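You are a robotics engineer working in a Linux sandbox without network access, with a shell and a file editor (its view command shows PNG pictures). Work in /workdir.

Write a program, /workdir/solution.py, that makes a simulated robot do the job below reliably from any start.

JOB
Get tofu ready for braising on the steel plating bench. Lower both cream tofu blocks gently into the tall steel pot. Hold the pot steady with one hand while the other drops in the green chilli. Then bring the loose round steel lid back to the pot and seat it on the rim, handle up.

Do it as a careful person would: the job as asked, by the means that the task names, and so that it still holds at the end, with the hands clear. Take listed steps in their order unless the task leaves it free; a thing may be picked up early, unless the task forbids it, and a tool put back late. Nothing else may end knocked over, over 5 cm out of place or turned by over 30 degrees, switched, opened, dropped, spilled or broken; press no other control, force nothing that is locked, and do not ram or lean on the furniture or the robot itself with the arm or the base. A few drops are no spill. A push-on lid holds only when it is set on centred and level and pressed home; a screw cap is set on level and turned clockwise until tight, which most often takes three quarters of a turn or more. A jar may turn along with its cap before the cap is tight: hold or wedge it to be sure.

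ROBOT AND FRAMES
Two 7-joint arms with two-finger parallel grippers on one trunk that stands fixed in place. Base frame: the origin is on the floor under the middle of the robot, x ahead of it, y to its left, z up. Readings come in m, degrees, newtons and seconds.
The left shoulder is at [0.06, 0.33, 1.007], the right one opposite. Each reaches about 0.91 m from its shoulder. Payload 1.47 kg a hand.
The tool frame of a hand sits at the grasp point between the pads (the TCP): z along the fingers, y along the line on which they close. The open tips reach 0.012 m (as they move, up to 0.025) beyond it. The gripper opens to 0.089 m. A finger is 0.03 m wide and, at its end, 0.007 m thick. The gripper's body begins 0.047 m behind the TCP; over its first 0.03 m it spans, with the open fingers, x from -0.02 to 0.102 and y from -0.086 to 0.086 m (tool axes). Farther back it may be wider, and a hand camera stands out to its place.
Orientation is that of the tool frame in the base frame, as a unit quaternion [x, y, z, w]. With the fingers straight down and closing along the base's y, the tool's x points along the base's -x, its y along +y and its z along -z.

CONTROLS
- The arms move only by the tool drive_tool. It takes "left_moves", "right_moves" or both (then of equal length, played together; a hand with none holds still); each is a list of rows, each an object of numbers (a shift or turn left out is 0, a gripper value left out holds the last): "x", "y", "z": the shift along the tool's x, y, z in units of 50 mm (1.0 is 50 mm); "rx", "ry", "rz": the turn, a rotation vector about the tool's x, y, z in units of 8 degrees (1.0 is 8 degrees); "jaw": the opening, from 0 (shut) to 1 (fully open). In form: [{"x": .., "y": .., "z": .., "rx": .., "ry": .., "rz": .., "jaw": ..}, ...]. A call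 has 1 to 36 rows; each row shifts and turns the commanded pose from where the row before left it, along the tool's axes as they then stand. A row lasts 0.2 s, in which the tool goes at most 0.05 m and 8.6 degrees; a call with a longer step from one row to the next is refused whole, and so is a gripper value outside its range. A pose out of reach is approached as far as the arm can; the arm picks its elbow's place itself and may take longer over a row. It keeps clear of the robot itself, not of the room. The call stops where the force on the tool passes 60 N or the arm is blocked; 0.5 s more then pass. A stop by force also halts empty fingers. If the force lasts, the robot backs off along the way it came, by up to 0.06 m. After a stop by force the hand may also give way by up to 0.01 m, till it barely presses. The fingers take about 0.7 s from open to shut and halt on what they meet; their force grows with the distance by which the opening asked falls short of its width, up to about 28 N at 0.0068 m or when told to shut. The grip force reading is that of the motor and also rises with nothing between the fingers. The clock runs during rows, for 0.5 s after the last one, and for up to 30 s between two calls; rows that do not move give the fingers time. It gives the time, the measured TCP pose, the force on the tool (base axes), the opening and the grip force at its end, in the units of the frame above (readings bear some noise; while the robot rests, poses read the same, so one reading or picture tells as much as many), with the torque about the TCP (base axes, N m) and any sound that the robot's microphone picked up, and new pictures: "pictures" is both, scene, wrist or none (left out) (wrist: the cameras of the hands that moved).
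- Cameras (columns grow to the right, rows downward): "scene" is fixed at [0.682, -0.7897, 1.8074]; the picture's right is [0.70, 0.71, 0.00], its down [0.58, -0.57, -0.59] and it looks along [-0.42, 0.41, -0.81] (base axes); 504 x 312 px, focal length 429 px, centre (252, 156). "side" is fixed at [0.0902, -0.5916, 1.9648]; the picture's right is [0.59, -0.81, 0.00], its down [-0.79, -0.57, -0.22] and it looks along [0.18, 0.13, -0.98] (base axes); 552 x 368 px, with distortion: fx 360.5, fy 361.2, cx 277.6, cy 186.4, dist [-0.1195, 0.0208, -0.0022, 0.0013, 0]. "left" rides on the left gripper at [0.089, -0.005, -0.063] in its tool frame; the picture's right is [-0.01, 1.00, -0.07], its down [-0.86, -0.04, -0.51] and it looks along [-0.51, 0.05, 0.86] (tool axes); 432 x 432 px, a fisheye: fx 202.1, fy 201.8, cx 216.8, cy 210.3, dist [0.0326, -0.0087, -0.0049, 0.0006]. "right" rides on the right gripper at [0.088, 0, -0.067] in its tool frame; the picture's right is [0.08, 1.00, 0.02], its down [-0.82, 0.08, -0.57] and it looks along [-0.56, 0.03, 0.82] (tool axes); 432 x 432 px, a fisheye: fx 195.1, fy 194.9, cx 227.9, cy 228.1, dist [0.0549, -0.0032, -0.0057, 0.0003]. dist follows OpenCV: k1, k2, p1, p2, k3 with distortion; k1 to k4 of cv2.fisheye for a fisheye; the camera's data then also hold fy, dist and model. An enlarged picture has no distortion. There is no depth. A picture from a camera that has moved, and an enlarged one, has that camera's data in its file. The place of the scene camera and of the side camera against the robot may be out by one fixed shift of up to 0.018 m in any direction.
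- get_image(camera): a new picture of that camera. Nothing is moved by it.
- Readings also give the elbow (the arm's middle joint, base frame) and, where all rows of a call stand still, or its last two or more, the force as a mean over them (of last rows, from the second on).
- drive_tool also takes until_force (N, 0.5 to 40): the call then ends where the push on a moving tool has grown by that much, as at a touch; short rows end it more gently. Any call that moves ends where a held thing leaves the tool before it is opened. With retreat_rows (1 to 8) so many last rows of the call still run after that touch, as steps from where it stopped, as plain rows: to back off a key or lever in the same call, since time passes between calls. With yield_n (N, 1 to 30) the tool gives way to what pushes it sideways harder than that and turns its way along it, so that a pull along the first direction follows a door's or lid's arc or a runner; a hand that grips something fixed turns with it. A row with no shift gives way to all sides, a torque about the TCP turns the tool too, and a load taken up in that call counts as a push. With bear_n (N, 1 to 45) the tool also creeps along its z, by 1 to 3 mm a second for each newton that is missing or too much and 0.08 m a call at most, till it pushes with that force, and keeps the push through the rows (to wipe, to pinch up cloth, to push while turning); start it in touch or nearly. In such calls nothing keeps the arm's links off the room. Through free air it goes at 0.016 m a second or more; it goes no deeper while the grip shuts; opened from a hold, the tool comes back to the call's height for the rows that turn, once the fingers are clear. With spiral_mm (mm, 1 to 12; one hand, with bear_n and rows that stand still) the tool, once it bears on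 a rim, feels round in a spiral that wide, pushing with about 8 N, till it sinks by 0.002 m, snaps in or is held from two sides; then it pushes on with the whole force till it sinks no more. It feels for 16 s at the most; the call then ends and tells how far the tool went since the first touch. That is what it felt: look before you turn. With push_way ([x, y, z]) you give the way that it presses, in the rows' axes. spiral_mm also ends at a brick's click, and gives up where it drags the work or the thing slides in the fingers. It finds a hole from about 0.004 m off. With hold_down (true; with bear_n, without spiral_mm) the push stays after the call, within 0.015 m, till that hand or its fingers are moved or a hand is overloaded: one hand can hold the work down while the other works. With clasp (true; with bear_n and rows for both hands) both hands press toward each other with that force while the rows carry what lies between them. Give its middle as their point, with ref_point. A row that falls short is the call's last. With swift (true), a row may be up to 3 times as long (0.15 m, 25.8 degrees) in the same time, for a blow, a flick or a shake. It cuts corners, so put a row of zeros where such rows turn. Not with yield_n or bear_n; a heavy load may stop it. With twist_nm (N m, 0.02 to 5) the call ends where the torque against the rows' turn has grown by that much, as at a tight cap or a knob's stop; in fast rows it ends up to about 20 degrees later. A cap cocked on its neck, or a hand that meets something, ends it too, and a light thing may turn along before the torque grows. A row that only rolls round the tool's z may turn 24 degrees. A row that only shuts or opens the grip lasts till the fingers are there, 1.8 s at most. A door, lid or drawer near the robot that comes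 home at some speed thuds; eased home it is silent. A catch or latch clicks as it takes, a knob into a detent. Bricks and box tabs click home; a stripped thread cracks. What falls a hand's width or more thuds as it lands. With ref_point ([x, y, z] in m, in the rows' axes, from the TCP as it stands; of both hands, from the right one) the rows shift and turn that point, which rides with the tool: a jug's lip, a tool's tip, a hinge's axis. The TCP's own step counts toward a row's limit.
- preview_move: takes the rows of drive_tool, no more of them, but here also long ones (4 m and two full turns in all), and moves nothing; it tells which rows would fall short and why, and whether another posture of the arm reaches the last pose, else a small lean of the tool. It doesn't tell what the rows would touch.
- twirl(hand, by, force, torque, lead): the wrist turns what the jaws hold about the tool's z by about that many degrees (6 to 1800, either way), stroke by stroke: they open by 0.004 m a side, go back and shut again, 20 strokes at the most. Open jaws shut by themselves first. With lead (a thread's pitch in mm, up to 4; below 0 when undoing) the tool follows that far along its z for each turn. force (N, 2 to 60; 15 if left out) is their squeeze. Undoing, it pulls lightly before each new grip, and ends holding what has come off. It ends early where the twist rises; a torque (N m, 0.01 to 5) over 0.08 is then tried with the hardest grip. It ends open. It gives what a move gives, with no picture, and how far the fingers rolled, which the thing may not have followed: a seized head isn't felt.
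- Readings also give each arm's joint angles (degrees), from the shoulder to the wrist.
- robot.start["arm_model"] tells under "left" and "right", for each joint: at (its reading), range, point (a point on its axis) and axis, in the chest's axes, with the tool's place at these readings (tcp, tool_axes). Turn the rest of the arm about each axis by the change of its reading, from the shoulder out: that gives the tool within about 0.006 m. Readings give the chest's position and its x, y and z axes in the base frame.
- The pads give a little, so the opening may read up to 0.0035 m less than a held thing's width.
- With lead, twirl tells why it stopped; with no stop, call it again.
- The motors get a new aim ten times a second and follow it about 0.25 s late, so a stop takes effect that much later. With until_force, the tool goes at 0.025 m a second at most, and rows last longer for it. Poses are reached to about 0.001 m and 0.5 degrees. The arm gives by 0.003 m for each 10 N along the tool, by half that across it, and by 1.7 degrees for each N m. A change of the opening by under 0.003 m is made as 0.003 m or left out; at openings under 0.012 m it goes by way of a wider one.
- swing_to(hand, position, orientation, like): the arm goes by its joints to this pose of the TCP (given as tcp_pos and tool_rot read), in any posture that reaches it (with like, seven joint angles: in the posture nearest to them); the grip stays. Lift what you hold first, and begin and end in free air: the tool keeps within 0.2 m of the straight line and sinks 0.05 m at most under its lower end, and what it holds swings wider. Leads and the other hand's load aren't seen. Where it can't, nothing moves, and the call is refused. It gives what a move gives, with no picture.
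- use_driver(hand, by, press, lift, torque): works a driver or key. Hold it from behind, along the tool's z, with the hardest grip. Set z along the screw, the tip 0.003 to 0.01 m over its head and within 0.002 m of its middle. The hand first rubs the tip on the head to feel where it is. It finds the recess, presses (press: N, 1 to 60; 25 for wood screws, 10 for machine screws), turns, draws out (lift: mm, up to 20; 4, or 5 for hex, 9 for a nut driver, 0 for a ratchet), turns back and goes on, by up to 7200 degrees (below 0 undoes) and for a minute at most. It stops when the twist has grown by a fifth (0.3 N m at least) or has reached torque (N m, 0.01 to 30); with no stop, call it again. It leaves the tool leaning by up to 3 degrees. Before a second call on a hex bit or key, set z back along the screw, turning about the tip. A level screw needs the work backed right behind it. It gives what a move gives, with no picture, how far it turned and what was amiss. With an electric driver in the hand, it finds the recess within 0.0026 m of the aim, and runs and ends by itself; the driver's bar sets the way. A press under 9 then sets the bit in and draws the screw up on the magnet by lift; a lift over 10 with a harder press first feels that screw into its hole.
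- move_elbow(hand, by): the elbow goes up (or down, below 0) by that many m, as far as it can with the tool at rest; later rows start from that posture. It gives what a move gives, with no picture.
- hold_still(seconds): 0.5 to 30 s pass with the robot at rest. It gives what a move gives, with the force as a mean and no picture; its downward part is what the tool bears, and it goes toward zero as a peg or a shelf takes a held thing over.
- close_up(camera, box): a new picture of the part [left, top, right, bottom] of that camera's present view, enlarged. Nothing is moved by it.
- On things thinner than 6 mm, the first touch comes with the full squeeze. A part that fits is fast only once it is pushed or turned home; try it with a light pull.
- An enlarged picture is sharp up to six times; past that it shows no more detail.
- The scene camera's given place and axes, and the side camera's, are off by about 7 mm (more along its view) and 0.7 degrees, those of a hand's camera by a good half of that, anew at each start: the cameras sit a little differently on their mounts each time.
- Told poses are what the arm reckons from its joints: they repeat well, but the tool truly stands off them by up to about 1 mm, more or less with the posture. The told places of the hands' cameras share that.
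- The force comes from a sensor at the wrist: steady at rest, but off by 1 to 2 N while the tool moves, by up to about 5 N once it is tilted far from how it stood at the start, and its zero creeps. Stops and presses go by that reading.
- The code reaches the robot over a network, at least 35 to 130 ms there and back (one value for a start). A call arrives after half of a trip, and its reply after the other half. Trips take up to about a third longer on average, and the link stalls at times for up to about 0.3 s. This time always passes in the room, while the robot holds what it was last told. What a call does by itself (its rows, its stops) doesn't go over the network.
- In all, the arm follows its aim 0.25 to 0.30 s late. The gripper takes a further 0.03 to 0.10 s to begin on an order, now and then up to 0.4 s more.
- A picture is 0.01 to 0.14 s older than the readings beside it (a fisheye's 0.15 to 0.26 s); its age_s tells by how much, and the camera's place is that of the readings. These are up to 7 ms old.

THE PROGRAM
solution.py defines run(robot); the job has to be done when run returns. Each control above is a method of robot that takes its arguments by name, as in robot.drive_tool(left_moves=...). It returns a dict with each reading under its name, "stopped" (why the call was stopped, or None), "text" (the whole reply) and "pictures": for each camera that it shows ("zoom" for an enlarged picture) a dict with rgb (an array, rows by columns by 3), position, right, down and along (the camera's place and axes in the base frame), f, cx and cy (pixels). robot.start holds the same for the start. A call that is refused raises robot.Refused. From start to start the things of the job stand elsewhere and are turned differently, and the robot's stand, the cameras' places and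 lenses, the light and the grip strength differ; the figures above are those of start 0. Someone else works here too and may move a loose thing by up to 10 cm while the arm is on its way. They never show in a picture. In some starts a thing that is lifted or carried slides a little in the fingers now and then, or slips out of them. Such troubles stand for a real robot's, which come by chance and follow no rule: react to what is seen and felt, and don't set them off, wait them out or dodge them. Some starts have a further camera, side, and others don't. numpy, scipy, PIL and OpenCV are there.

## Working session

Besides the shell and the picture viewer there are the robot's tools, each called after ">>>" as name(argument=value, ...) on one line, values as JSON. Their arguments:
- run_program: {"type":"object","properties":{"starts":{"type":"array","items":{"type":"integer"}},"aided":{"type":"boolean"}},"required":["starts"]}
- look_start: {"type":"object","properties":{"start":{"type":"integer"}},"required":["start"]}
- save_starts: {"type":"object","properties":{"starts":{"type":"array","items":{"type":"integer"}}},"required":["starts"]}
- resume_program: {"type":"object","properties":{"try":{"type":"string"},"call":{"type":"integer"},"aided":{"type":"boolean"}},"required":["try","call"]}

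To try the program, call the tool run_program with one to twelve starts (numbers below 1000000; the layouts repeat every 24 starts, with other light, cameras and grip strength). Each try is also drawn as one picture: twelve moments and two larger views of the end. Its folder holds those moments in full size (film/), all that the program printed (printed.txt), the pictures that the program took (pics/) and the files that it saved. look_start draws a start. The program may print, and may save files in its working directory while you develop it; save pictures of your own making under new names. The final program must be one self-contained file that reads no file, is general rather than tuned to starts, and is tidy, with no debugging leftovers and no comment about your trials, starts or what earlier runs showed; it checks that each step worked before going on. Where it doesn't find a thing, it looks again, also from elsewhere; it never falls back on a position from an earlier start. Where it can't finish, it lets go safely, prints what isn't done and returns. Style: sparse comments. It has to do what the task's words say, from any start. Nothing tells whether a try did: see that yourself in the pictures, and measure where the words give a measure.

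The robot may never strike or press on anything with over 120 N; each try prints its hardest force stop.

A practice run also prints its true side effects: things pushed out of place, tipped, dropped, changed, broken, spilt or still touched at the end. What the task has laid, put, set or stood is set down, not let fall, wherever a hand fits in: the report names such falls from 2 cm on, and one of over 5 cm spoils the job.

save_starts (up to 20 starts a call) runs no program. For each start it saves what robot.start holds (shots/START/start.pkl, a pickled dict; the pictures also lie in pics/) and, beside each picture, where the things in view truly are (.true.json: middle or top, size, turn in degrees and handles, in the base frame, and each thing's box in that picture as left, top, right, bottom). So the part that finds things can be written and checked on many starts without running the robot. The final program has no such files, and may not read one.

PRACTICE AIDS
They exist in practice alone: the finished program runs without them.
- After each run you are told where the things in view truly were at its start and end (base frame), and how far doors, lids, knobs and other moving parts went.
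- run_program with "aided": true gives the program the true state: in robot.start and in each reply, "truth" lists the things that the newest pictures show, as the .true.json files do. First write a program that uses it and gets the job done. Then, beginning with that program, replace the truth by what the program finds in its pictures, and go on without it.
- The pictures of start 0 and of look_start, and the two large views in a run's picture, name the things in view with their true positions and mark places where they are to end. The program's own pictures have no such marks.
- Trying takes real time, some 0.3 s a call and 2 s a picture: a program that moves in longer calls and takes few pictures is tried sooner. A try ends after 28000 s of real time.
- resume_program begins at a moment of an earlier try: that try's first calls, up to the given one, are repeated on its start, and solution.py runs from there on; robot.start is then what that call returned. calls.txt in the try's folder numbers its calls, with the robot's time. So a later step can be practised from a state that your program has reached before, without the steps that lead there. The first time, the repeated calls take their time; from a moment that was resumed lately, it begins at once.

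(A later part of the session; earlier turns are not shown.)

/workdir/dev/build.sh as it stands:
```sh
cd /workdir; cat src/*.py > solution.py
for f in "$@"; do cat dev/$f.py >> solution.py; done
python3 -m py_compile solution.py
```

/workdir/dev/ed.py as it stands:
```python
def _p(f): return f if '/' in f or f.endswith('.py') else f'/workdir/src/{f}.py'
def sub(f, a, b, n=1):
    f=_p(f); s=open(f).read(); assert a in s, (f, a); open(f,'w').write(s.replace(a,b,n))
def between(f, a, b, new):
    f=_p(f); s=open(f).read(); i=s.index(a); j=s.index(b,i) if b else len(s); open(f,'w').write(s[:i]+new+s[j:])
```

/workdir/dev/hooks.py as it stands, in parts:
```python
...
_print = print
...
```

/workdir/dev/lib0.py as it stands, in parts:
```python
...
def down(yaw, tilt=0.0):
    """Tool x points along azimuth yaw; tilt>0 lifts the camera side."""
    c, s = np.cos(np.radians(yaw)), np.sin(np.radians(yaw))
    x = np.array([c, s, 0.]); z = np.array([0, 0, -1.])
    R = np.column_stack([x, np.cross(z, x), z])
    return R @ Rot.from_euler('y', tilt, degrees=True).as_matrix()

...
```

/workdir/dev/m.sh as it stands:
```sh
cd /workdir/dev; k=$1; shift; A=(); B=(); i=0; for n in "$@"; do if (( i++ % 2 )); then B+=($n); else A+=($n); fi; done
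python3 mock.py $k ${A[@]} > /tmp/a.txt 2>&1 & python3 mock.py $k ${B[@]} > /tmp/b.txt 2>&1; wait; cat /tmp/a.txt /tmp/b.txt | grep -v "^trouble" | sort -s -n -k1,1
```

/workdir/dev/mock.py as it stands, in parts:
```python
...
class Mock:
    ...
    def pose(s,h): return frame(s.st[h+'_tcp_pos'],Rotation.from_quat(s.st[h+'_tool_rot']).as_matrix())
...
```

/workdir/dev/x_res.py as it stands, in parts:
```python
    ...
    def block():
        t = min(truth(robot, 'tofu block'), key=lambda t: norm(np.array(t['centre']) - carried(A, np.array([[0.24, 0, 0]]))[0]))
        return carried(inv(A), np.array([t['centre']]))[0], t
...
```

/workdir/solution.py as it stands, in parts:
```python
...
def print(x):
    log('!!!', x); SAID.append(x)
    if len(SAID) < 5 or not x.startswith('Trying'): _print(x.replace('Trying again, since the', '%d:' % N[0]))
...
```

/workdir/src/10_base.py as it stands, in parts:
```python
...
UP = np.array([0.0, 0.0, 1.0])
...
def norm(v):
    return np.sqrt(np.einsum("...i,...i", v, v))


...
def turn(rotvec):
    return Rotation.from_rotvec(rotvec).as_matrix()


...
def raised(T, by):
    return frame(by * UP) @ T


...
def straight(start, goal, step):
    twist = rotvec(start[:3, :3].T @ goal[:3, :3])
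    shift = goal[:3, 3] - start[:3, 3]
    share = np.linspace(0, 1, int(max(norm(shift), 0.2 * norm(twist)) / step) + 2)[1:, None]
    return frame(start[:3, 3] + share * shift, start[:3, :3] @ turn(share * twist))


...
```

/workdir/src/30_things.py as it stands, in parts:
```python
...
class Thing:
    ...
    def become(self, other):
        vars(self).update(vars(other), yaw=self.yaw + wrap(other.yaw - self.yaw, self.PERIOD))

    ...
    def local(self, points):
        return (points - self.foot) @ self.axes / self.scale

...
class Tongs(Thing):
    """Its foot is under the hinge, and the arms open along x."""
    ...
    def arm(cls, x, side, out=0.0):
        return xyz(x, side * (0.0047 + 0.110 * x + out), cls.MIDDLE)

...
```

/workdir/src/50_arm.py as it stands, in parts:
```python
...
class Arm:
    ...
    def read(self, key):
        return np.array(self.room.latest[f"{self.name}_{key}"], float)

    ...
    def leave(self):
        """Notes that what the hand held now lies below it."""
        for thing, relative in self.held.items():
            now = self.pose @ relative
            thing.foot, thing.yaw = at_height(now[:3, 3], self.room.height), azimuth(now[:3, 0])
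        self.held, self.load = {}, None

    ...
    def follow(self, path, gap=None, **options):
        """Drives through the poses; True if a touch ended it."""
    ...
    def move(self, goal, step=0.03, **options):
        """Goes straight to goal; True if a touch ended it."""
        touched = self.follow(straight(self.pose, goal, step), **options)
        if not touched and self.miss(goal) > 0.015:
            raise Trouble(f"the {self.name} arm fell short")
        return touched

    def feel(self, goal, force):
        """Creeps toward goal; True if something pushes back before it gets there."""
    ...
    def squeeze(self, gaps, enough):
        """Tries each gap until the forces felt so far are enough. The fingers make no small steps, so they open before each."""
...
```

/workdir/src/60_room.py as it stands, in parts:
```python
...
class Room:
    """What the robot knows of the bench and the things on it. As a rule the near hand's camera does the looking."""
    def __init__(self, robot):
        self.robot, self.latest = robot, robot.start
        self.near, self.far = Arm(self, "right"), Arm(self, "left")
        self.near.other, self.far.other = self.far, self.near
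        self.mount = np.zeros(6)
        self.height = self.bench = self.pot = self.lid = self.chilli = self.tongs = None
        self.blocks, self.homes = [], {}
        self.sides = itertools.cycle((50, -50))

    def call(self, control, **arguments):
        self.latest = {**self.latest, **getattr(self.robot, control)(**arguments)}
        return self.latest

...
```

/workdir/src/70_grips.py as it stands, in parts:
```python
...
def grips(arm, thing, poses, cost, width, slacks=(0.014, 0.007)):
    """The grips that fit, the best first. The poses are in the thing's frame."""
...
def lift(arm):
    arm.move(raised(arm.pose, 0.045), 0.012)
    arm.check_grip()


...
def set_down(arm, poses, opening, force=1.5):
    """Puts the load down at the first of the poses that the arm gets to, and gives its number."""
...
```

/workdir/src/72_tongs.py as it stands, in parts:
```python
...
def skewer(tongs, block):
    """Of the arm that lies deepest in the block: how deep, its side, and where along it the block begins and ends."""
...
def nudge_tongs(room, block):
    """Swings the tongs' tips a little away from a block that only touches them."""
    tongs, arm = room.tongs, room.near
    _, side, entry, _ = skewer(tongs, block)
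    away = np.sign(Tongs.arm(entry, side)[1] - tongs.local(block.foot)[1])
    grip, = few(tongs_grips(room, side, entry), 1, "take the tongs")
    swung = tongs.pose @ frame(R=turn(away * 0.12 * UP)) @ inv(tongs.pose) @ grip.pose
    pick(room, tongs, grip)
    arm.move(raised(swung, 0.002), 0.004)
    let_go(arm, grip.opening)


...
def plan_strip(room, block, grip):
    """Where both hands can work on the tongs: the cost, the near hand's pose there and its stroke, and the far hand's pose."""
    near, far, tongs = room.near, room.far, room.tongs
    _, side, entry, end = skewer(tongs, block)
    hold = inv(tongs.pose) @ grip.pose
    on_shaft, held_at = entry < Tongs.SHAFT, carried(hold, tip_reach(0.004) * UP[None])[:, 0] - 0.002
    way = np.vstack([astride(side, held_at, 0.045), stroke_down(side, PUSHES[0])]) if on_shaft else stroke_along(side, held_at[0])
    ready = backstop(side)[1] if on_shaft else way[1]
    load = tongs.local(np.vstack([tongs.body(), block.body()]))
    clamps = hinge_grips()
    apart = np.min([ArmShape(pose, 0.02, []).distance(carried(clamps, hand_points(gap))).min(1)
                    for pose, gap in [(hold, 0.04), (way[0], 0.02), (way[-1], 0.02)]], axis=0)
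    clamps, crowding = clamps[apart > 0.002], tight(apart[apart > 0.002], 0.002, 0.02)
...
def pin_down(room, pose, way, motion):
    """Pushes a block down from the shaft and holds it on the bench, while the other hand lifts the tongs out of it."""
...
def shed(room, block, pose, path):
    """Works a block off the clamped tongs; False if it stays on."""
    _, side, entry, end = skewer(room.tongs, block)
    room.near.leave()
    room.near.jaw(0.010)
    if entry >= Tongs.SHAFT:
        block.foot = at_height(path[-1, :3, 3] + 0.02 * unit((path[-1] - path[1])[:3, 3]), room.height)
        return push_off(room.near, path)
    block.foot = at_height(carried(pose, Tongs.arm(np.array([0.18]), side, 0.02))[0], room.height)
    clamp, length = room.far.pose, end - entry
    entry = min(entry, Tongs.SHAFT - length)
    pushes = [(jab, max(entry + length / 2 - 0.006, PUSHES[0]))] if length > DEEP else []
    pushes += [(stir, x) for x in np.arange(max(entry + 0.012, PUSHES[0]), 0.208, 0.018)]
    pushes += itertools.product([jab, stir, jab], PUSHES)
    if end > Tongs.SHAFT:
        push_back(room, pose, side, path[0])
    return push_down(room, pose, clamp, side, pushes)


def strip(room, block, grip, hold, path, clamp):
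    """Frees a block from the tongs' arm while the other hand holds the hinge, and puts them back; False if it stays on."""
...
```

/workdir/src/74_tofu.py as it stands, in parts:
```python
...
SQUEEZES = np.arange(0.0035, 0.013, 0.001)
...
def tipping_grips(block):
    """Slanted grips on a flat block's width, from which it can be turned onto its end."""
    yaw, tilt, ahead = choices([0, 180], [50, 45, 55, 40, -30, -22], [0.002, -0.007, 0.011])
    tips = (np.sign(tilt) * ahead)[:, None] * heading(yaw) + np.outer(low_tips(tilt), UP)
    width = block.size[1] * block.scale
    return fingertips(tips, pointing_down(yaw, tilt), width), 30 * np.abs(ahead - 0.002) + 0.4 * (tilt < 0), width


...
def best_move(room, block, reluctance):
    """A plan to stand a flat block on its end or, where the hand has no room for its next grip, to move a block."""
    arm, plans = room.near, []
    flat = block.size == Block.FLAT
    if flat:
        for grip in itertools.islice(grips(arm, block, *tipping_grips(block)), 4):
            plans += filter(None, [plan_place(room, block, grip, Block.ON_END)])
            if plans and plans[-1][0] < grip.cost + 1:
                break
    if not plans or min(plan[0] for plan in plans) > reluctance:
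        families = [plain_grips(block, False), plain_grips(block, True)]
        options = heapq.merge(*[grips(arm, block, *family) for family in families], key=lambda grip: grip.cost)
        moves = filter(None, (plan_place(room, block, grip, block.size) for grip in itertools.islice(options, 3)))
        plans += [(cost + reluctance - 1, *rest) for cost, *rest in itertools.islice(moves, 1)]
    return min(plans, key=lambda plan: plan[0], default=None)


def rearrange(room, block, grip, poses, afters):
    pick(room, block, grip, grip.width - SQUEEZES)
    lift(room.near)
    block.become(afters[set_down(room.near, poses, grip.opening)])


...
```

>>> resume_program(try="138_start300", call=226)

```text
start 300: the program ran to its end; ended at 485 s after 10 calls; force stops 0; side effects: tofu is still touched; picture: runs/140_start300/film.png
truly, at the start (base frame, m): tofu block middle [0.508, -0.411, 0.844]; soup pot middle [0.401, -0.507, 0.919], turned -47.0 degrees; tofu block middle [0.612, -0.323, 0.845]; chilli middle [0.673, -0.225, 0.839], turned -160.0 degrees; pot lid middle [0.1, -0.675, 0.849], turned -179.0 degrees
truly, at the end (base frame, m): tofu block middle [0.43, -0.49, 0.869]; soup pot middle [0.401, -0.507, 0.919], turned -47.0 degrees; tofu block middle [0.49, -0.271, 0.863]; chilli middle [0.673, -0.225, 0.839], turned -160.0 degrees; pot lid middle [0.1, -0.675, 0.849], turned -179.0 degrees; tongs middle [0.68, -0.376, 0.844], turned -170.0 degrees; induction plate heat dial middle [0.618, -0.539, 0.866], turned to 210.0 degrees (shut 210.0, open 0.0); side plate middle [0.568, -0.345, 0.653], turned 117.0 degrees; side plate middle [0.569, -0.344, 0.642], turned -126.0 degrees; side plate middle [0.568, -0.345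, 0.631], turned -99.0 degrees; side plate middle [0.567, -0.344, 0.62], turned 39.0 degrees; rice bowl middle [0.404, -0.427, 0.641], turned -9.0 degrees; side plate middle [0.567, -0.345, 0.609], turned 80.0 degrees; side plate middle [0.568, -0.344, 0.598], turned -147.0 degrees; rice bowl middle [0.404, -0.426, 0.627], turned -127.0 degrees; side plate middle [0.751, -0.065, 0.864], turned 169.0 degrees
truly, parts that move: induction plate heat dial turns from 210 (shut) to 0 (open) degrees: 210 at the start, 210 to 210 on the way, 210 at the end
0.9026 0.044 0.1 [-0.4  0.1  0.6]
0.9035 0.0277 4.6 [-0.3 -0.1  1.5]
0.9034 0.0277 4.2 [-0.4 -0.2  1.5]
0.9088 0.0263 1.5 [-0.3  0.2  0.5]
0.9217 0.026 0.1 [-0.5  0.4 -0.5]
```

View /workdir/runs/140_start300/strip.png

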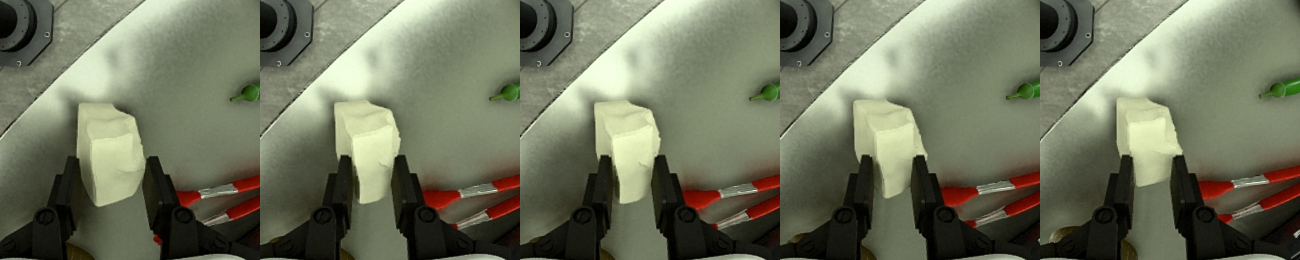

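```bash
cd /workdir; cp bak/src138/74_tofu.py src/; cat > dev/x_deep.py <<'E'

def _run(robot):
    room = Room(robot); a = room.near; room.height = 0.829
    def pic(): _print(a.pose[2, 3], a.gap, a.read('finger_force'), a.read('ft_force'))
    a.feel(raised(a.pose, 0.903 - a.pose[2, 3]), 4)
    a.squeeze(0.030 - SQUEEZES - 0.004, lambda f: f[-1] > 3.3); pic()
    lift(a); pic(); a.move(raised(a.pose, 0.1), 0.025); room.call('hold_still', seconds=20); pic()
E
bash dev/build.sh hooks x_deep
```

```text
(no output)
```

>>> resume_program(try="138_start300", call=226)

```text
start 300: the program ran to its end; ended at 479 s after 3 calls; force stops 0; side effects: none; picture: runs/141_start300/film.png
truly, at the start (base frame, m): tofu block middle [0.508, -0.411, 0.844]; soup pot middle [0.401, -0.507, 0.919], turned -47.0 degrees; tofu block middle [0.612, -0.323, 0.845]; chilli middle [0.673, -0.225, 0.839], turned -160.0 degrees; pot lid middle [0.1, -0.675, 0.849], turned -179.0 degrees
truly, at the end (base frame, m): tofu block middle [0.43, -0.49, 0.869]; soup pot middle [0.401, -0.507, 0.919], turned -47.0 degrees; tofu block middle [0.526, -0.286, 0.847]; chilli middle [0.673, -0.225, 0.839], turned -160.0 degrees; pot lid middle [0.1, -0.675, 0.849], turned -179.0 degrees; tongs middle [0.68, -0.376, 0.844], turned -170.0 degrees; induction plate heat dial middle [0.618, -0.539, 0.866], turned to 210.0 degrees (shut 210.0, open 0.0); side plate middle [0.568, -0.345, 0.653], turned 117.0 degrees; side plate middle [0.569, -0.344, 0.642], turned -126.0 degrees; side plate middle [0.568, -0.345, 0.631], turned -99.0 degrees; side plate middle [0.567, -0.344, 0.62], turned 39.0 degrees; rice bowl middle [0.404, -0.427, 0.641], turned -9.0 degrees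; side plate middle [0.751, -0.065, 0.864], turned 169.0 degrees; side plate middle [0.567, -0.345, 0.609], turned 80.0 degrees; side plate middle [0.751, -0.065, 0.853], turned -50.0 degrees; side plate middle [0.752, -0.065, 0.842], turned 164.0 degrees
truly, parts that move: induction plate heat dial turns from 210 (shut) to 0 (open) degrees: 210 at the start, 210 to 210 on the way, 210 at the end
0.9031 0.0244 7.6 [-0.2  0.   1.9]
<run_path>.Dropped: the right hand lost what it held
```

```bash
cd /workdir; cat > dev/e_.py <<'E'
from ed import *
sub('60_room','        self.blocks, self.homes = [], {}\n','        self.blocks, self.homes, self.scars = [], {}, {}\n')
sub('72_tongs','''    _, side, entry, end = skewer(room.tongs, block)
    room.near.leave()
''','''    _, side, entry, end = skewer(room.tongs, block)
    scar = Tongs.arm((entry + end) / 2, side) - room.tongs.local(block.foot)
    room.near.leave()
''')
sub('72_tongs','    clamp, length = room.far.pose','    room.scars[block] = scar[1] * pose[:3, 1]\n    clamp, length = room.far.pose')
sub('74_tofu','''        for grip in itertools.islice(grips(arm, block, *tipping_grips(block)), 4):
''','''        poses, costs, width = tipping_grips(block)
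        # The end that sat on the tongs is hard to hold, so it had better go down.
        scar_up = np.maximum(-(block.pose @ poses)[:, :3, 2] @ room.scars.get(block, np.zeros(3)), 0)
        for grip in itertools.islice(grips(arm, block, poses, costs + 120 * scar_up, width), 4):
''')
sub('74_tofu','''    block.become(afters[set_down(room.near, poses, grip.opening)])
''','''    after, scar = afters[set_down(room.near, poses, grip.opening)], room.scars.pop(block, np.zeros(3))
    if after.size == block.size:
        room.scars[block] = turn(np.radians(after.yaw - block.yaw) * UP) @ scar
    block.become(after)
''')
E
cd dev; python3 e_.py; cd ..; bash dev/build.sh; timeout 570 bash dev/m.sh tcl $(seq 0 23) 2>&1 | sed 's/<tof \([0-9.]*\)>/\1/g; s/!UNR\[[^]]*\]/!UNR/g' | cut -c1-200
```

```text
0 0.2 0.3 e e sw 0.0 lower <ton 1.0> 0.2 sw 1.1 0.0 lower <chi 0.0> hold_0.8 <lid 0.0> e | 24s 2009rows
1 1.4 e 0.0 lower <ton 0.7> 0.7 e sw 0.0 lower <chi 0.0> hold_1.0 e <lid 0.7> e | 14s 1942rows
2 0.2 e 0.0 lower 0.4 0.0 lower <chi 0.3> hold_1.0 e e <lid 0.0> e | 9s 709rows
3 0.2 0.0 sw 0.1 lower <ton 0.6> e 0.7 0.0 lower <chi 0.0> hold_0.6 e <lid 0.3> | 15s 2026rows
4 0.3 0.0 sw 0.0 lower <ton 0.2> 0.8 0.0 lower <chi 1.1> hold_0.9 e <lid 0.1> e | 12s 953rows
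5 0.4 e 0.0 lower <ton 0.4> 0.7 0.1 lower <chi 0.0> hold_1.0 e <lid 0.2> e | 10s 966rows
6 0.3 0.0 e xr sw 0.0 lower 0.3 e 0.0 lower <chi 0.9> xr sw hold_1.0 xl sw e <lid 0.1> e | 14s 749rows
7 0.2 sw 0.1 e sw 0.0 lower 0.2 0.0 lower <chi 0.0> e hold_0.9 <lid 0.0> | 9s 846rows
8 0.4 e sw 0.0 lower <pot 0.0> slide[ 0.4  -0.45] y122 <ton 0.1> 0.4 0.1 sw 0.0 lower <pot 0.0> slide[ 0.45 -0.45] y122 <chi 0.0> e hold_0.6 <lid 0.1> | 22s 1262rows
9 0.7 e 0.0 lower <ton 0.4> nudge 0.7 0.0 e lower <chi 0.0> hold_1.5 <lid 0.2> | 8s 732rows
10 1.4 e 0.0 lower <ton 0.6> nudge 0.2 0.0 lower <pot 0.0> slide[ 0.34 -0.51] y103 <chi 0.0> hold_0.6 <pot 0.0> slide[ 0.42 -0.54] y128 <lid 0.2> | 30s 834rows
11 1.0 0.1 e 0.1 e lower 0.8 e sw 0.0 lower <chi 0.1> e hold_1.0 <lid 0.6> e | 17s 875rows
12 1.1 0.0 e 0.0 lower <ton 0.7> 0.1 1.2 e 0.0 lower <chi 0.9> hold_0.9 <lid 0.0> | 16s 2077rows
13 0.4 e 0.0 lower <ton 0.6> 0.1 0.0 lower <chi 0.0> e hold_1.0 <lid 0.1> | 11s 974rows
14 0.0 0.0 0.0 lower <ton 0.3> 0.0 0.0 e xr xr xr sw 0.0 lower <chi 0.4> hold_0.8 <lid 0.0> e | 28s 1136rows
15 0.4 e 0.0 lower 0.2 0.0 lower <chi 0.0> hold_1.0 <lid 0.0> | 8s 726rows
16 1.4 0.1 xr 0.0 lower <pot 0.0> slide[ 0.44 -0.36] y12 <ton 2.5> e 0.4 e 0.0 lower <pot 0.0> slide[ 0.54 -0.26] y12 <chi 0.7> hold_1.4 <lid 0.3> e | 23s 1184rows
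17 0.4 e 0.0 lower <ton 0.1> 0.0 0.9 0.0 lower e <chi 1.3> e e hold_0.6 <lid 0.1> | 16s 1943rows
18 0.6 e 0.0 lower <ton 0.2> nudge 0.2 0.0 lower <chi 0.3> hold_1.0 <lid 0.0> | 7s 764rows
19 0.7 e 0.0 lower <ton 0.3> 0.5 0.0 lower <chi 2.0> e hold_0.8 <lid 0.0> | 12s 943rows
20 0.4 0.1 sw 0.0 e lower 0.4 0.0 xr !UNR 0.000 sw lower <chi 0.0> e hold_1.1 <lid 0.0> e xr e sw | 13s 849rows
21 0.2 e 0.0 lower 0.1 0.0 lower <pot 0.0> slide[ 0.28 -0.55] y91 e <chi 1.2> hold_0.9 e <pot 0.1> slide[ 0.15 -0.57] y116 e e <lid 0.5> e | 33s 844rows
22 1.3 0.0 e sw 0.0 lower <ton 1.2> !UNR 0.000 0.4 0.0 lower <chi 2.6> hold_1.0 e <lid 0.1> e | 14s 1994rows
23 0.8 e 0.0 lower <ton 0.4> nudge 0.2 0.0 lower sw <chi 0.6> hold_0.9 <lid 0.0> e | 7s 743rows
```

```bash
cd /workdir; sed -n '1,8p' src/72_tongs.py; sed -n '/^def stir/,/^def push_down/p;/^def shed/,/^def strip/p' src/72_tongs.py; cat src/90_run.py; sed -n 1,22p src/10_base.py; python3 - <<'E'
import ast,re,collections
s=open('/workdir/solution.py').read(); t=ast.parse(s)
words=collections.Counter(re.findall(r'\w+',s))
print('once:',[n.name for n in ast.walk(t) if isinstance(n,(ast.FunctionDef,ast.ClassDef)) and words[n.name]==1],[w for w in words if w.isupper() and len(w)>2 and words[w]==1])
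for f in ast.walk(t):
    if isinstance(f,ast.FunctionDef):
        st={n.id for n in ast.walk(f) if isinstance(n,ast.Name) and isinstance(n.ctx,ast.Store)}|{a.arg for a in f.args.args}
        ld={n.id for n in ast.walk(f) if isinstance(n,ast.Name) and isinstance(n.ctx,ast.Load)}
        u=st-ld-{'_','self'}
        if u: print(f.name,u)
print(len(s.splitlines()),max(map(len,s.splitlines())), re.findall(r'open\(|pickle|truth|imwrite|probe',s))
print([l.strip() for l in s.splitlines() if '#' in l and '-----' not in l])
E
```

```text
# ---------------------------------------------------------------- a block that is caught on the tongs

DEEP, FEED = 0.062, 0.062
PUSHES = np.linspace(0.155, 0.203, 4)


def skewer(tongs, block):
def stir(arm, goal):
    """Goes to goal in a tight spiral, in which clinging tofu slides off the steel instead of stretching."""
    path = straight(arm.pose, goal, 0.0011)
    path = [*frame(0.007 * heading(60 * np.arange(len(path)))) @ path, goal]
    for first in range(0, len(path), 12):
        with contextlib.suppress(Dropped):
            arm.follow(path[first:first + 12])


def jab(arm, goal):
    """Goes to goal briskly, then makes up for what the arm gave. Thick tofu parts under this, and stretches otherwise."""
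    for path in straight(arm.pose, goal, 0.013), [goal]:
        with contextlib.suppress(Trouble):
            arm.follow(path)


def pin_down(room, pose, way, motion):
    """Pushes a block down from the shaft and holds it on the bench, while the other hand lifts the tongs out of it."""
    near, far = room.near, room.far
    above, pinned, _ = above_bench(room, pose @ way, True)
    lifted = pinned @ inv(pose @ way[-1]) @ far.pose
    near.move(above, 0.015, gap=0.0135 if motion is stir else 0.010)
    motion(near, pinned)
    motion(far, lifted)


def push_back(room, pose, side, start):
    """Slides a block from the paddle up onto the shaft, by feeding the tongs' arm between the fingers."""
    near, far, clamp = room.near, room.far, room.far.pose
    over, stop = pose @ backstop(side)
    back = pose[:3, :3] @ (Tongs.arm(0, side) - Tongs.arm(1, side))
    near.move(start, 0.015, gap=0.026)
    far.move(frame(FEED * back) @ clamp, 0.015)
    near.follow([over, over, stop])
    near.jaw(0.016)
    far.move(clamp, 0.02)
    far.move(frame(0.008 * back) @ far.pose)
    with contextlib.suppress(Dropped):
        near.move(over, 0.015)
    near.follow([over, start])


def push_down(room, pose, clamp, side, pushes):
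def shed(room, block, pose, path):
    """Works a block off the clamped tongs; False if it stays on."""
    _, side, entry, end = skewer(room.tongs, block)
    scar = Tongs.arm((entry + end) / 2, side) - room.tongs.local(block.foot)
    room.near.leave()
    room.near.jaw(0.010)
    if entry >= Tongs.SHAFT:
        block.foot = at_height(path[-1, :3, 3] + 0.02 * unit((path[-1] - path[1])[:3, 3]), room.height)
        return push_off(room.near, path)
    block.foot = at_height(carried(pose, Tongs.arm(np.array([0.18]), side, 0.02))[0], room.height)
    room.scars[block] = scar[1] * pose[:3, 1]
    clamp, length = room.far.pose, end - entry
    entry = min(entry, Tongs.SHAFT - length)
    pushes = [(jab, max(entry + length / 2 - 0.006, PUSHES[0]))] if length > DEEP else []
    pushes += [(stir, x) for x in np.arange(max(entry + 0.012, PUSHES[0]), 0.208, 0.018)]
    pushes += itertools.product([jab, stir, jab], PUSHES)
    if end > Tongs.SHAFT:
        push_back(room, pose, side, path[0])
    return push_down(room, pose, clamp, side, pushes)


def strip(room, block, grip, hold, path, clamp):

def run(robot):
    room = Room(robot)
    steps = [("both tofu blocks into the pot", tofu_into_pot),
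             ("the chilli into the held pot", chilli_into_pot),
             ("the lid onto the pot", lid_onto_pot)]
    try:
        room.survey()
        while steps:
            steps[0][1](room)
            steps.pop(0)
    except (Trouble, robot.Refused) as trouble:
        print(f"Stopped, since {trouble}. Not done: {'; '.join(name for name, _ in steps)}.")
    clear_hands(room)
    with contextlib.suppress(Trouble):
        room.near.park()
"""Tofu into the pot, the chilli in while the pot is held, the lid on top.

The hand is too wide to reach the pot's floor with a block that lies flat, so each
block is first stood on its end and then taken by its thin sides.
"""
import collections
import contextlib
import functools
import heapq
import itertools
from dataclasses import dataclass, replace

import cv2
import numpy as np
from numpy.linalg import inv
from scipy import ndimage, optimize
from scipy.spatial.transform import Rotation

UP = np.array([0.0, 0.0, 1.0])


class Trouble(Exception):
once: ['run'] ['ZYX', 'INTER_LINEAR', 'COLOR_RGB2GRAY', 'PADDLE']
plan_strip {'end'}
2233 135 []
['# The end that sat on the tongs is hard to hold, so it had better go down.']
```

```bash
cd /workdir; grep -n "PADDLE" src/*.py; cat > dev/e_.py <<'E'
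from ed import *
between('72_tongs','    for path in straight(arm.pose, goal, 0.013), [goal]:','def pin_down(','''    with contextlib.suppress(Trouble):
        with contextlib.suppress(Dropped):
            arm.follow(straight(arm.pose, goal, 0.013))
        if norm(arm.read("ft_force")) < 48:
            arm.follow([goal])


''')
sub('72_tongs','''    _, side, entry, end = skewer(tongs, block)
    hold =''','''    _, side, entry, _ = skewer(tongs, block)
    hold =''')
sub('72_tongs','DEEP, FEED = 0.062, 0.062\nPUSHES = np.linspace(0.155, 0.203, 4)\n','''DEEP = 0.062  # with more of an arm than this inside it, a block is pierced through its middle
FEED = 0.062
PUSHES = np.linspace(0.155, 0.203, 4)  # places on the shaft, from the hinge
''')
E
cd dev; python3 e_.py; cd ..
```

```text
src/30_things.py:187:    SHAFT, PADDLE, TIP, LENGTH, MIDDLE = 0.203, 0.23, 0.255, 0.272, 0.015
```

```bash
cd /workdir; sed -i 's/SHAFT, PADDLE, TIP, LENGTH, MIDDLE = 0.203, 0.23, 0.255/SHAFT, TIP, LENGTH, MIDDLE = 0.203, 0.255/' src/30_things.py; bash dev/build.sh; sed -n '/^def jab/,/^def pin_down/p' solution.py; grep -n "SHAFT, TIP\|^DEEP\|^FEED" solution.py; timeout 300 bash dev/m.sh tcl 3 4 2>&1 | cut -c1-160; bash dev/build.sh; grep -c "dev hooks\|pickle" solution.py; cp solution.py bak/v142.py; rm -rf bak/src142; cp -r src bak/src142
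```

```text
def jab(arm, goal):
    """Goes to goal briskly, then makes up for what the arm gave. Thick tofu parts under this, and stretches otherwise."""
    with contextlib.suppress(Trouble):
        with contextlib.suppress(Dropped):
            arm.follow(straight(arm.pose, goal, 0.013))
        if norm(arm.read("ft_force")) < 48:
            arm.follow([goal])


def pin_down(room, pose, way, motion):
632:    SHAFT, TIP, LENGTH, MIDDLE = 0.203, 0.255, 0.272, 0.015
1520:DEEP = 0.062  # with more of an arm than this inside it, a block is pierced through its middle
1521:FEED = 0.062
3 <tof 0.2> <tof 0.0> sw <tof 0.1> lower <ton 0.6> e <tof 0.7> <tof 0.0> lower <chi 0.0> hold_0.6 e <lid 0.3> | 15s 2026rows
4 <tof 0.3> <tof 0.0> sw <tof 0.0> lower <ton 0.2> <tof 0.8> <tof 0.0> lower <chi 1.1> hold_0.9 e <lid 0.1> e | 12s 953rows
0
```

>>> run_program(starts=[400,401,402,403,404,405,406,407,408,409,410,411])

```text
start 400: the program ran to its end; ended at 610 s after 324 calls; force stops 0; side effects: none; picture: runs/142_start400/film.png
truly, at the start (base frame, m): tofu block middle [0.706, -0.182, 0.826]; soup pot middle [0.538, -0.264, 0.901], turned -167.0 degrees; tofu block middle [0.797, -0.091, 0.827]; chilli middle [0.707, -0.029, 0.821], turned 128.0 degrees; pot lid middle [0.272, -0.491, 0.832], turned -42.0 degrees
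truly, at the end (base frame, m): tofu block middle [0.555, -0.238, 0.852]; soup pot middle [0.538, -0.267, 0.901], turned -161.0 degrees; tofu block middle [0.524, -0.303, 0.852]; chilli middle [0.542, -0.259, 0.896], turned 65.0 degrees; pot lid middle [0.539, -0.265, 1.012], turned 19.0 degrees
truly, parts that move: induction plate heat dial turns from 210 (shut) to 0 (open) degrees: 210 at the start, 210 to 210 on the way, 210 at the end

start 401: the program ran to its end; ended at 857 s after 473 calls; force stops 0; side effects: none; picture: runs/142_start401/film.png
truly, at the start (base frame, m): tofu block middle [0.521, -0.342, 0.841]; soup pot middle [0.424, -0.532, 0.916], turned 113.0 degrees; tofu block middle [0.615, -0.251, 0.841]; chilli middle [0.301, -0.364, 0.836], turned 3.0 degrees; pot lid middle [0.115, -0.644, 0.846], turned 74.0 degrees
truly, at the end (base frame, m): tofu block middle [0.385, -0.405, 0.866]; soup pot middle [0.371, -0.447, 0.916], turned 113.0 degrees; tofu block middle [0.379, -0.46, 0.848]; chilli middle [0.301, -0.364, 0.836], turned 3.0 degrees; pot lid middle [0.115, -0.644, 0.846], turned 74.0 degrees
truly, parts that move: induction plate heat dial turns from 210 (shut) to 0 (open) degrees: 210 at the start, 210 to 210 on the way, 210 at the end; fan switch turns from 0 (shut) to 34 (open) degrees: -0 at the start, -0 to -0 on the way, -0 at the end; rice cooker lid turns from 0 (shut) to 88 (open) degrees: -0 at the start, -0 to -0 on the way, -0 at the end; rice cooker lid latch turns from 0 (shut) to 20 (open) degrees: -0 at the start, -0 to -0 on the way, -0 at the end; microwave time dial turns from 0 (shut) to 330 (open) degrees: 0 at the start, 0 to 0 on the way, 0 at the end
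Trying again, since the right hand lost what it held.
Trying again, since there is no room to take the chilli.
Trying again, since there is no room to take the chilli.
Trying again, since there is no room to take the chilli.
Trying again, since there is no room to take the chilli.
Trying again, since there is no room to take the chilli.
Trying again, since there is no room to take the chilli.
Trying again, since there is no room to take the chilli.
Trying again, since there is no room to take the chilli.
Trying again, since there is no room to take the chilli.
Trying again, since there is no room to take the chilli.
Trying again, since there is no room to take the chilli.
Trying again, since there is no room to take the chilli.
Stopped, since every try went wrong. Not done: the chilli into the held pot; the lid onto the pot.

start 402: the program ran to its end; ended at 718 s after 389 calls; force stops 0; side effects: tongs tipped; tongs on the floor; tofu on the floor; tongs was pushed out of place; tongs was dropped, not set down; picture: runs/142_start402/film.png
truly, at the start (base frame, m): tofu block middle [0.531, -0.388, 0.826]; soup pot middle [0.434, -0.552, 0.901], turned 139.0 degrees; tofu block middle [0.621, -0.294, 0.827]; chilli middle [0.574, -0.16, 0.821], turned 47.0 degrees; pot lid middle [0.192, -0.633, 0.831], turned 160.0 degrees
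truly, at the end (base frame, m): tofu block middle [0.485, -0.483, 0.851]; soup pot middle [0.454, -0.5, 0.901], turned 139.0 degrees; tofu block middle [0.584, 0.205, 0.016]; chilli middle [0.574, -0.16, 0.821], turned 47.0 degrees; pot lid middle [0.192, -0.633, 0.831], turned 160.0 degrees
truly, parts that move: induction plate heat dial turns from 210 (shut) to 0 (open) degrees: 210 at the start, 210 to 210 on the way, 210 at the end
Stopped, since the tofu block is nowhere to be seen. Not done: both tofu blocks into the pot; the chilli into the held pot; the lid onto the pot.

start 403: the program ran to its end; ended at 614 s after 323 calls; force stops 0; side effects: none; picture: runs/142_start403/film.png
truly, at the start (base frame, m): tofu block middle [0.5, -0.433, 0.83]; soup pot middle [0.415, -0.613, 0.905], turned 104.0 degrees; tofu block middle [0.597, -0.347, 0.831]; chilli middle [0.292, -0.469, 0.825], turned 42.0 degrees; pot lid middle [0.081, -0.67, 0.835], turned -156.0 degrees
truly, at the end (base frame, m): tofu block middle [0.451, -0.606, 0.855]; soup pot middle [0.415, -0.612, 0.905], turned 104.0 degrees; tofu block middle [0.387, -0.617, 0.846]; chilli middle [0.41, -0.615, 0.89], turned -2.0 degrees; pot lid middle [0.416, -0.612, 1.015], turned -80.0 degrees
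truly, parts that move: induction plate heat dial turns from 210 (shut) to 0 (open) degrees: 210 at the start, 210 to 210 on the way, 210 at the end; rice cooker lid latch turns from 0 (shut) to 20 (open) degrees: -0 at the start, -0 to -0 on the way, -0 at the end; rice cooker lid turns from 0 (shut) to 88 (open) degrees: -0 at the start, -0 to -0 on the way, -0 at the end; microwave time dial turns from 0 (shut) to 330 (open) degrees: 0 at the start, 0 to 0 on the way, 0 at the end
Trying again, since the right hand lost what it held.

start 404: the program ran to its end; ended at 472 s after 237 calls; force stops 0; side effects: none; picture: runs/142_start404/film.png
truly, at the start (base frame, m): tofu block middle [0.471, -0.379, 0.837]; soup pot middle [0.305, -0.457, 0.912], turned -141.0 degrees; tofu block middle [0.558, -0.283, 0.837]; chilli middle [0.442, -0.274, 0.832], turned -164.0 degrees; pot lid middle [0.047, -0.764, 0.842], turned 33.0 degrees
truly, at the end (base frame, m): tofu block middle [0.322, -0.427, 0.862]; soup pot middle [0.306, -0.457, 0.912], turned -141.0 degrees; tofu block middle [0.291, -0.487, 0.862]; chilli middle [0.33, -0.489, 0.837], turned 38.0 degrees; pot lid middle [0.306, -0.456, 1.022], turned 40.0 degrees
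truly, parts that move: induction plate heat dial turns from 210 (shut) to 0 (open) degrees: 210 at the start, 210 to 210 on the way, 210 at the end

start 405: the program ran to its end; ended at 527 s after 268 calls; force stops 0; side effects: none; picture: runs/142_start405/film.png
truly, at the start (base frame, m): tofu block middle [0.348, -0.633, 0.844]; soup pot middle [0.152, -0.574, 0.919], turned 117.0 degrees; tofu block middle [0.477, -0.648, 0.844]; chilli middle [0.596, -0.58, 0.839], turned 58.0 degrees; pot lid middle [-0.066, -0.524, 0.849], turned 176.0 degrees
truly, at the end (base frame, m): tofu block middle [0.185, -0.56, 0.869]; soup pot middle [0.151, -0.57, 0.919], turned 116.0 degrees; tofu block middle [0.119, -0.582, 0.869]; chilli middle [0.146, -0.571, 0.842], turned 109.0 degrees; pot lid middle [0.15, -0.569, 1.029], turned 120.0 degrees
truly, parts that move: induction plate heat dial turns from 210 (shut) to 0 (open) degrees: 210 at the start, 210 to 210 on the way, 210 at the end

start 406: the program ran to its end; ended at 688 s after 368 calls; force stops 0; side effects: none; picture: runs/142_start406/film.png
truly, at the start (base frame, m): tofu block middle [0.57, -0.284, 0.839]; soup pot middle [0.43, -0.391, 0.915], turned 58.0 degrees; tofu block middle [0.656, -0.186, 0.84]; chilli middle [0.694, -0.07, 0.835], turned 177.0 degrees; pot lid middle [0.234, -0.567, 0.845], turned 61.0 degrees
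truly, at the end (base frame, m): tofu block middle [0.442, -0.359, 0.865]; soup pot middle [0.43, -0.391, 0.915], turned 58.0 degrees; tofu block middle [0.419, -0.423, 0.865]; chilli middle [0.439, -0.391, 0.839], turned 167.0 degrees; pot lid middle [0.431, -0.39, 1.025], turned 60.0 degrees
truly, parts that move: induction plate heat dial turns from 210 (shut) to 0 (open) degrees: 210 at the start, 210 to 210 on the way, 210 at the end

start 407: the program ran to its end; ended at 627 s after 319 calls; force stops 0; side effects: none; picture: runs/142_start407/film.png
truly, at the start (base frame, m): tofu block middle [0.559, -0.263, 0.843]; soup pot middle [0.475, -0.398, 0.918], turned -41.0 degrees; tofu block middle [0.638, -0.16, 0.843]; chilli middle [0.624, -0.041, 0.838], turned -172.0 degrees; pot lid middle [0.193, -0.636, 0.848], turned 88.0 degrees
truly, at the end (base frame, m): tofu block middle [0.487, -0.364, 0.868]; soup pot middle [0.475, -0.397, 0.918], turned -41.0 degrees; tofu block middle [0.465, -0.433, 0.869]; chilli middle [0.485, -0.399, 0.841], turned -11.0 degrees; pot lid middle [0.474, -0.398, 1.028], turned 140.0 degrees
truly, parts that move: induction plate heat dial turns from 210 (shut) to 0 (open) degrees: 210 at the start, 210 to 210 on the way, 210 at the end

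start 408: the program ran to its end; ended at 708 s after 389 calls; force stops 0; side effects: none; picture: runs/142_start408/film.png
truly, at the start (base frame, m): tofu block middle [0.524, -0.366, 0.834]; soup pot middle [0.385, -0.459, 0.909], turned 83.0 degrees; tofu block middle [0.623, -0.277, 0.834]; chilli middle [0.562, -0.183, 0.829], turned -128.0 degrees; pot lid middle [0.065, -0.669, 0.839], turned -112.0 degrees
truly, at the end (base frame, m): tofu block middle [0.398, -0.426, 0.859]; soup pot middle [0.385, -0.458, 0.909], turned 83.0 degrees; tofu block middle [0.372, -0.485, 0.85]; chilli middle [0.349, -0.455, 0.835], turned 77.0 degrees; pot lid middle [0.386, -0.456, 1.019], turned 80.0 degrees
truly, parts that move: induction plate heat dial turns from 210 (shut) to 0 (open) degrees: 210 at the start, 210 to 210 on the way, 210 at the end; microwave time dial turns from 0 (shut) to 330 (open) degrees: 0 at the start, 0 to 0 on the way, 0 at the end
Trying again, since the right hand lost what it held.
Trying again, since the tofu block or something near it has moved.
Trying again, since the tofu block or something near it has moved.

start 409: the program ran to its end; ended at 657 s after 382 calls; force stops 0; side effects: none; picture: runs/142_start409/film.png
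truly, at the start (base frame, m): tofu block middle [0.534, -0.345, 0.827]; soup pot middle [0.403, -0.518, 0.902], turned 144.0 degrees; tofu block middle [0.629, -0.252, 0.827]; chilli middle [0.536, -0.165, 0.822], turned -124.0 degrees; pot lid middle [0.159, -0.637, 0.832], turned 115.0 degrees
truly, at the end (base frame, m): tofu block middle [0.435, -0.501, 0.852]; soup pot middle [0.403, -0.518, 0.902], turned 144.0 degrees; tofu block middle [0.378, -0.533, 0.853]; chilli middle [0.401, -0.5, 0.845], turned 120.0 degrees; pot lid middle [0.405, -0.518, 1.012], turned 140.0 degrees
truly, parts that move: induction plate heat dial turns from 210 (shut) to 0 (open) degrees: 210 at the start, 210 to 210 on the way, 210 at the end; rice cooker lid latch turns from 0 (shut) to 20 (open) degrees: -0 at the start, -0 to -0 on the way, -0 at the end; rice cooker lid turns from 0 (shut) to 88 (open) degrees: -0 at the start, -0 to -0 on the way, -0 at the end; microwave time dial turns from 0 (shut) to 330 (open) degrees: 0 at the start, 0 to 0 on the way, 0 at the end; fan switch turns from 0 (shut) to 34 (open) degrees: -0 at the start, -0 to -0 on the way, -0 at the end
Trying again, since the right hand lost what it held.

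start 410: the program ran to its end; ended at 428 s after 236 calls; force stops 0; side effects: chilli broken; picture: runs/142_start410/film.png
truly, at the start (base frame, m): tofu block middle [0.541, -0.309, 0.84]; soup pot middle [0.427, -0.439, 0.915], turned -35.0 degrees; tofu block middle [0.634, -0.218, 0.84]; chilli middle [0.583, -0.355, 0.835], turned -139.0 degrees; pot lid middle [0.077, -0.688, 0.846], turned -39.0 degrees
truly, at the end (base frame, m): tofu block middle [0.397, -0.456, 0.866]; soup pot middle [0.427, -0.439, 0.915], turned -35.0 degrees; tofu block middle [0.458, -0.423, 0.866]; chilli middle [0.428, -0.443, 0.837], turned 125.0 degrees; pot lid middle [0.424, -0.438, 1.026], turned 140.0 degrees
truly, parts that move: induction plate heat dial turns from 210 (shut) to 0 (open) degrees: 210 at the start, 210 to 210 on the way, 210 at the end; rice cooker lid latch turns from 0 (shut) to 20 (open) degrees: -0 at the start, -0 to -0 on the way, -0 at the end
Trying again, since the lid or something near it has moved.

start 411: the program ran to its end; ended at 681 s after 358 calls; force stops 0; side effects: none; picture: runs/142_start411/film.png
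truly, at the start (base frame, m): tofu block middle [0.557, -0.275, 0.833]; soup pot middle [0.424, -0.371, 0.908], turned 125.0 degrees; tofu block middle [0.644, -0.175, 0.833]; chilli middle [0.56, -0.065, 0.828], turned 129.0 degrees; pot lid middle [0.262, -0.527, 0.838], turned 159.0 degrees
truly, at the end (base frame, m): tofu block middle [0.442, -0.342, 0.858]; soup pot middle [0.425, -0.371, 0.908], turned 124.0 degrees; tofu block middle [0.407, -0.4, 0.858]; chilli middle [0.411, -0.345, 0.873], turned 160.0 degrees; pot lid middle [0.424, -0.369, 1.018], turned 120.0 degrees
truly, parts that move: induction plate heat dial turns from 210 (shut) to 0 (open) degrees: 210 at the start, 210 to 210 on the way, 210 at the end
Trying again, since the right hand lost what it held.
```

```bash
cd /workdir; ls; ls -d runs/142* 2>/dev/null || ls -d */142* ; wc -l src/*.py
```

```text
__pycache__
bak
cache
dev
pics
runs
shots
solution.py
src
start0
v
runs/142_start400
runs/142_start401
runs/142_start402
runs/142_start403
runs/142_start404
runs/142_start405
runs/142_start406
runs/142_start407
runs/142_start408
runs/142_start409
runs/142_start410
runs/142_start411
   142 src/10_base.py
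   137 src/15_hand.py
   166 src/20_view.py
   207 src/30_things.py
   170 src/40_find.py
   245 src/50_arm.py
   247 src/60_room.py
   148 src/70_grips.py
    54 src/71_pot.py
   345 src/72_tongs.py
   174 src/74_tofu.py
   140 src/76_chilli.py
    45 src/78_lid.py
    16 src/90_run.py
  2236 total
```

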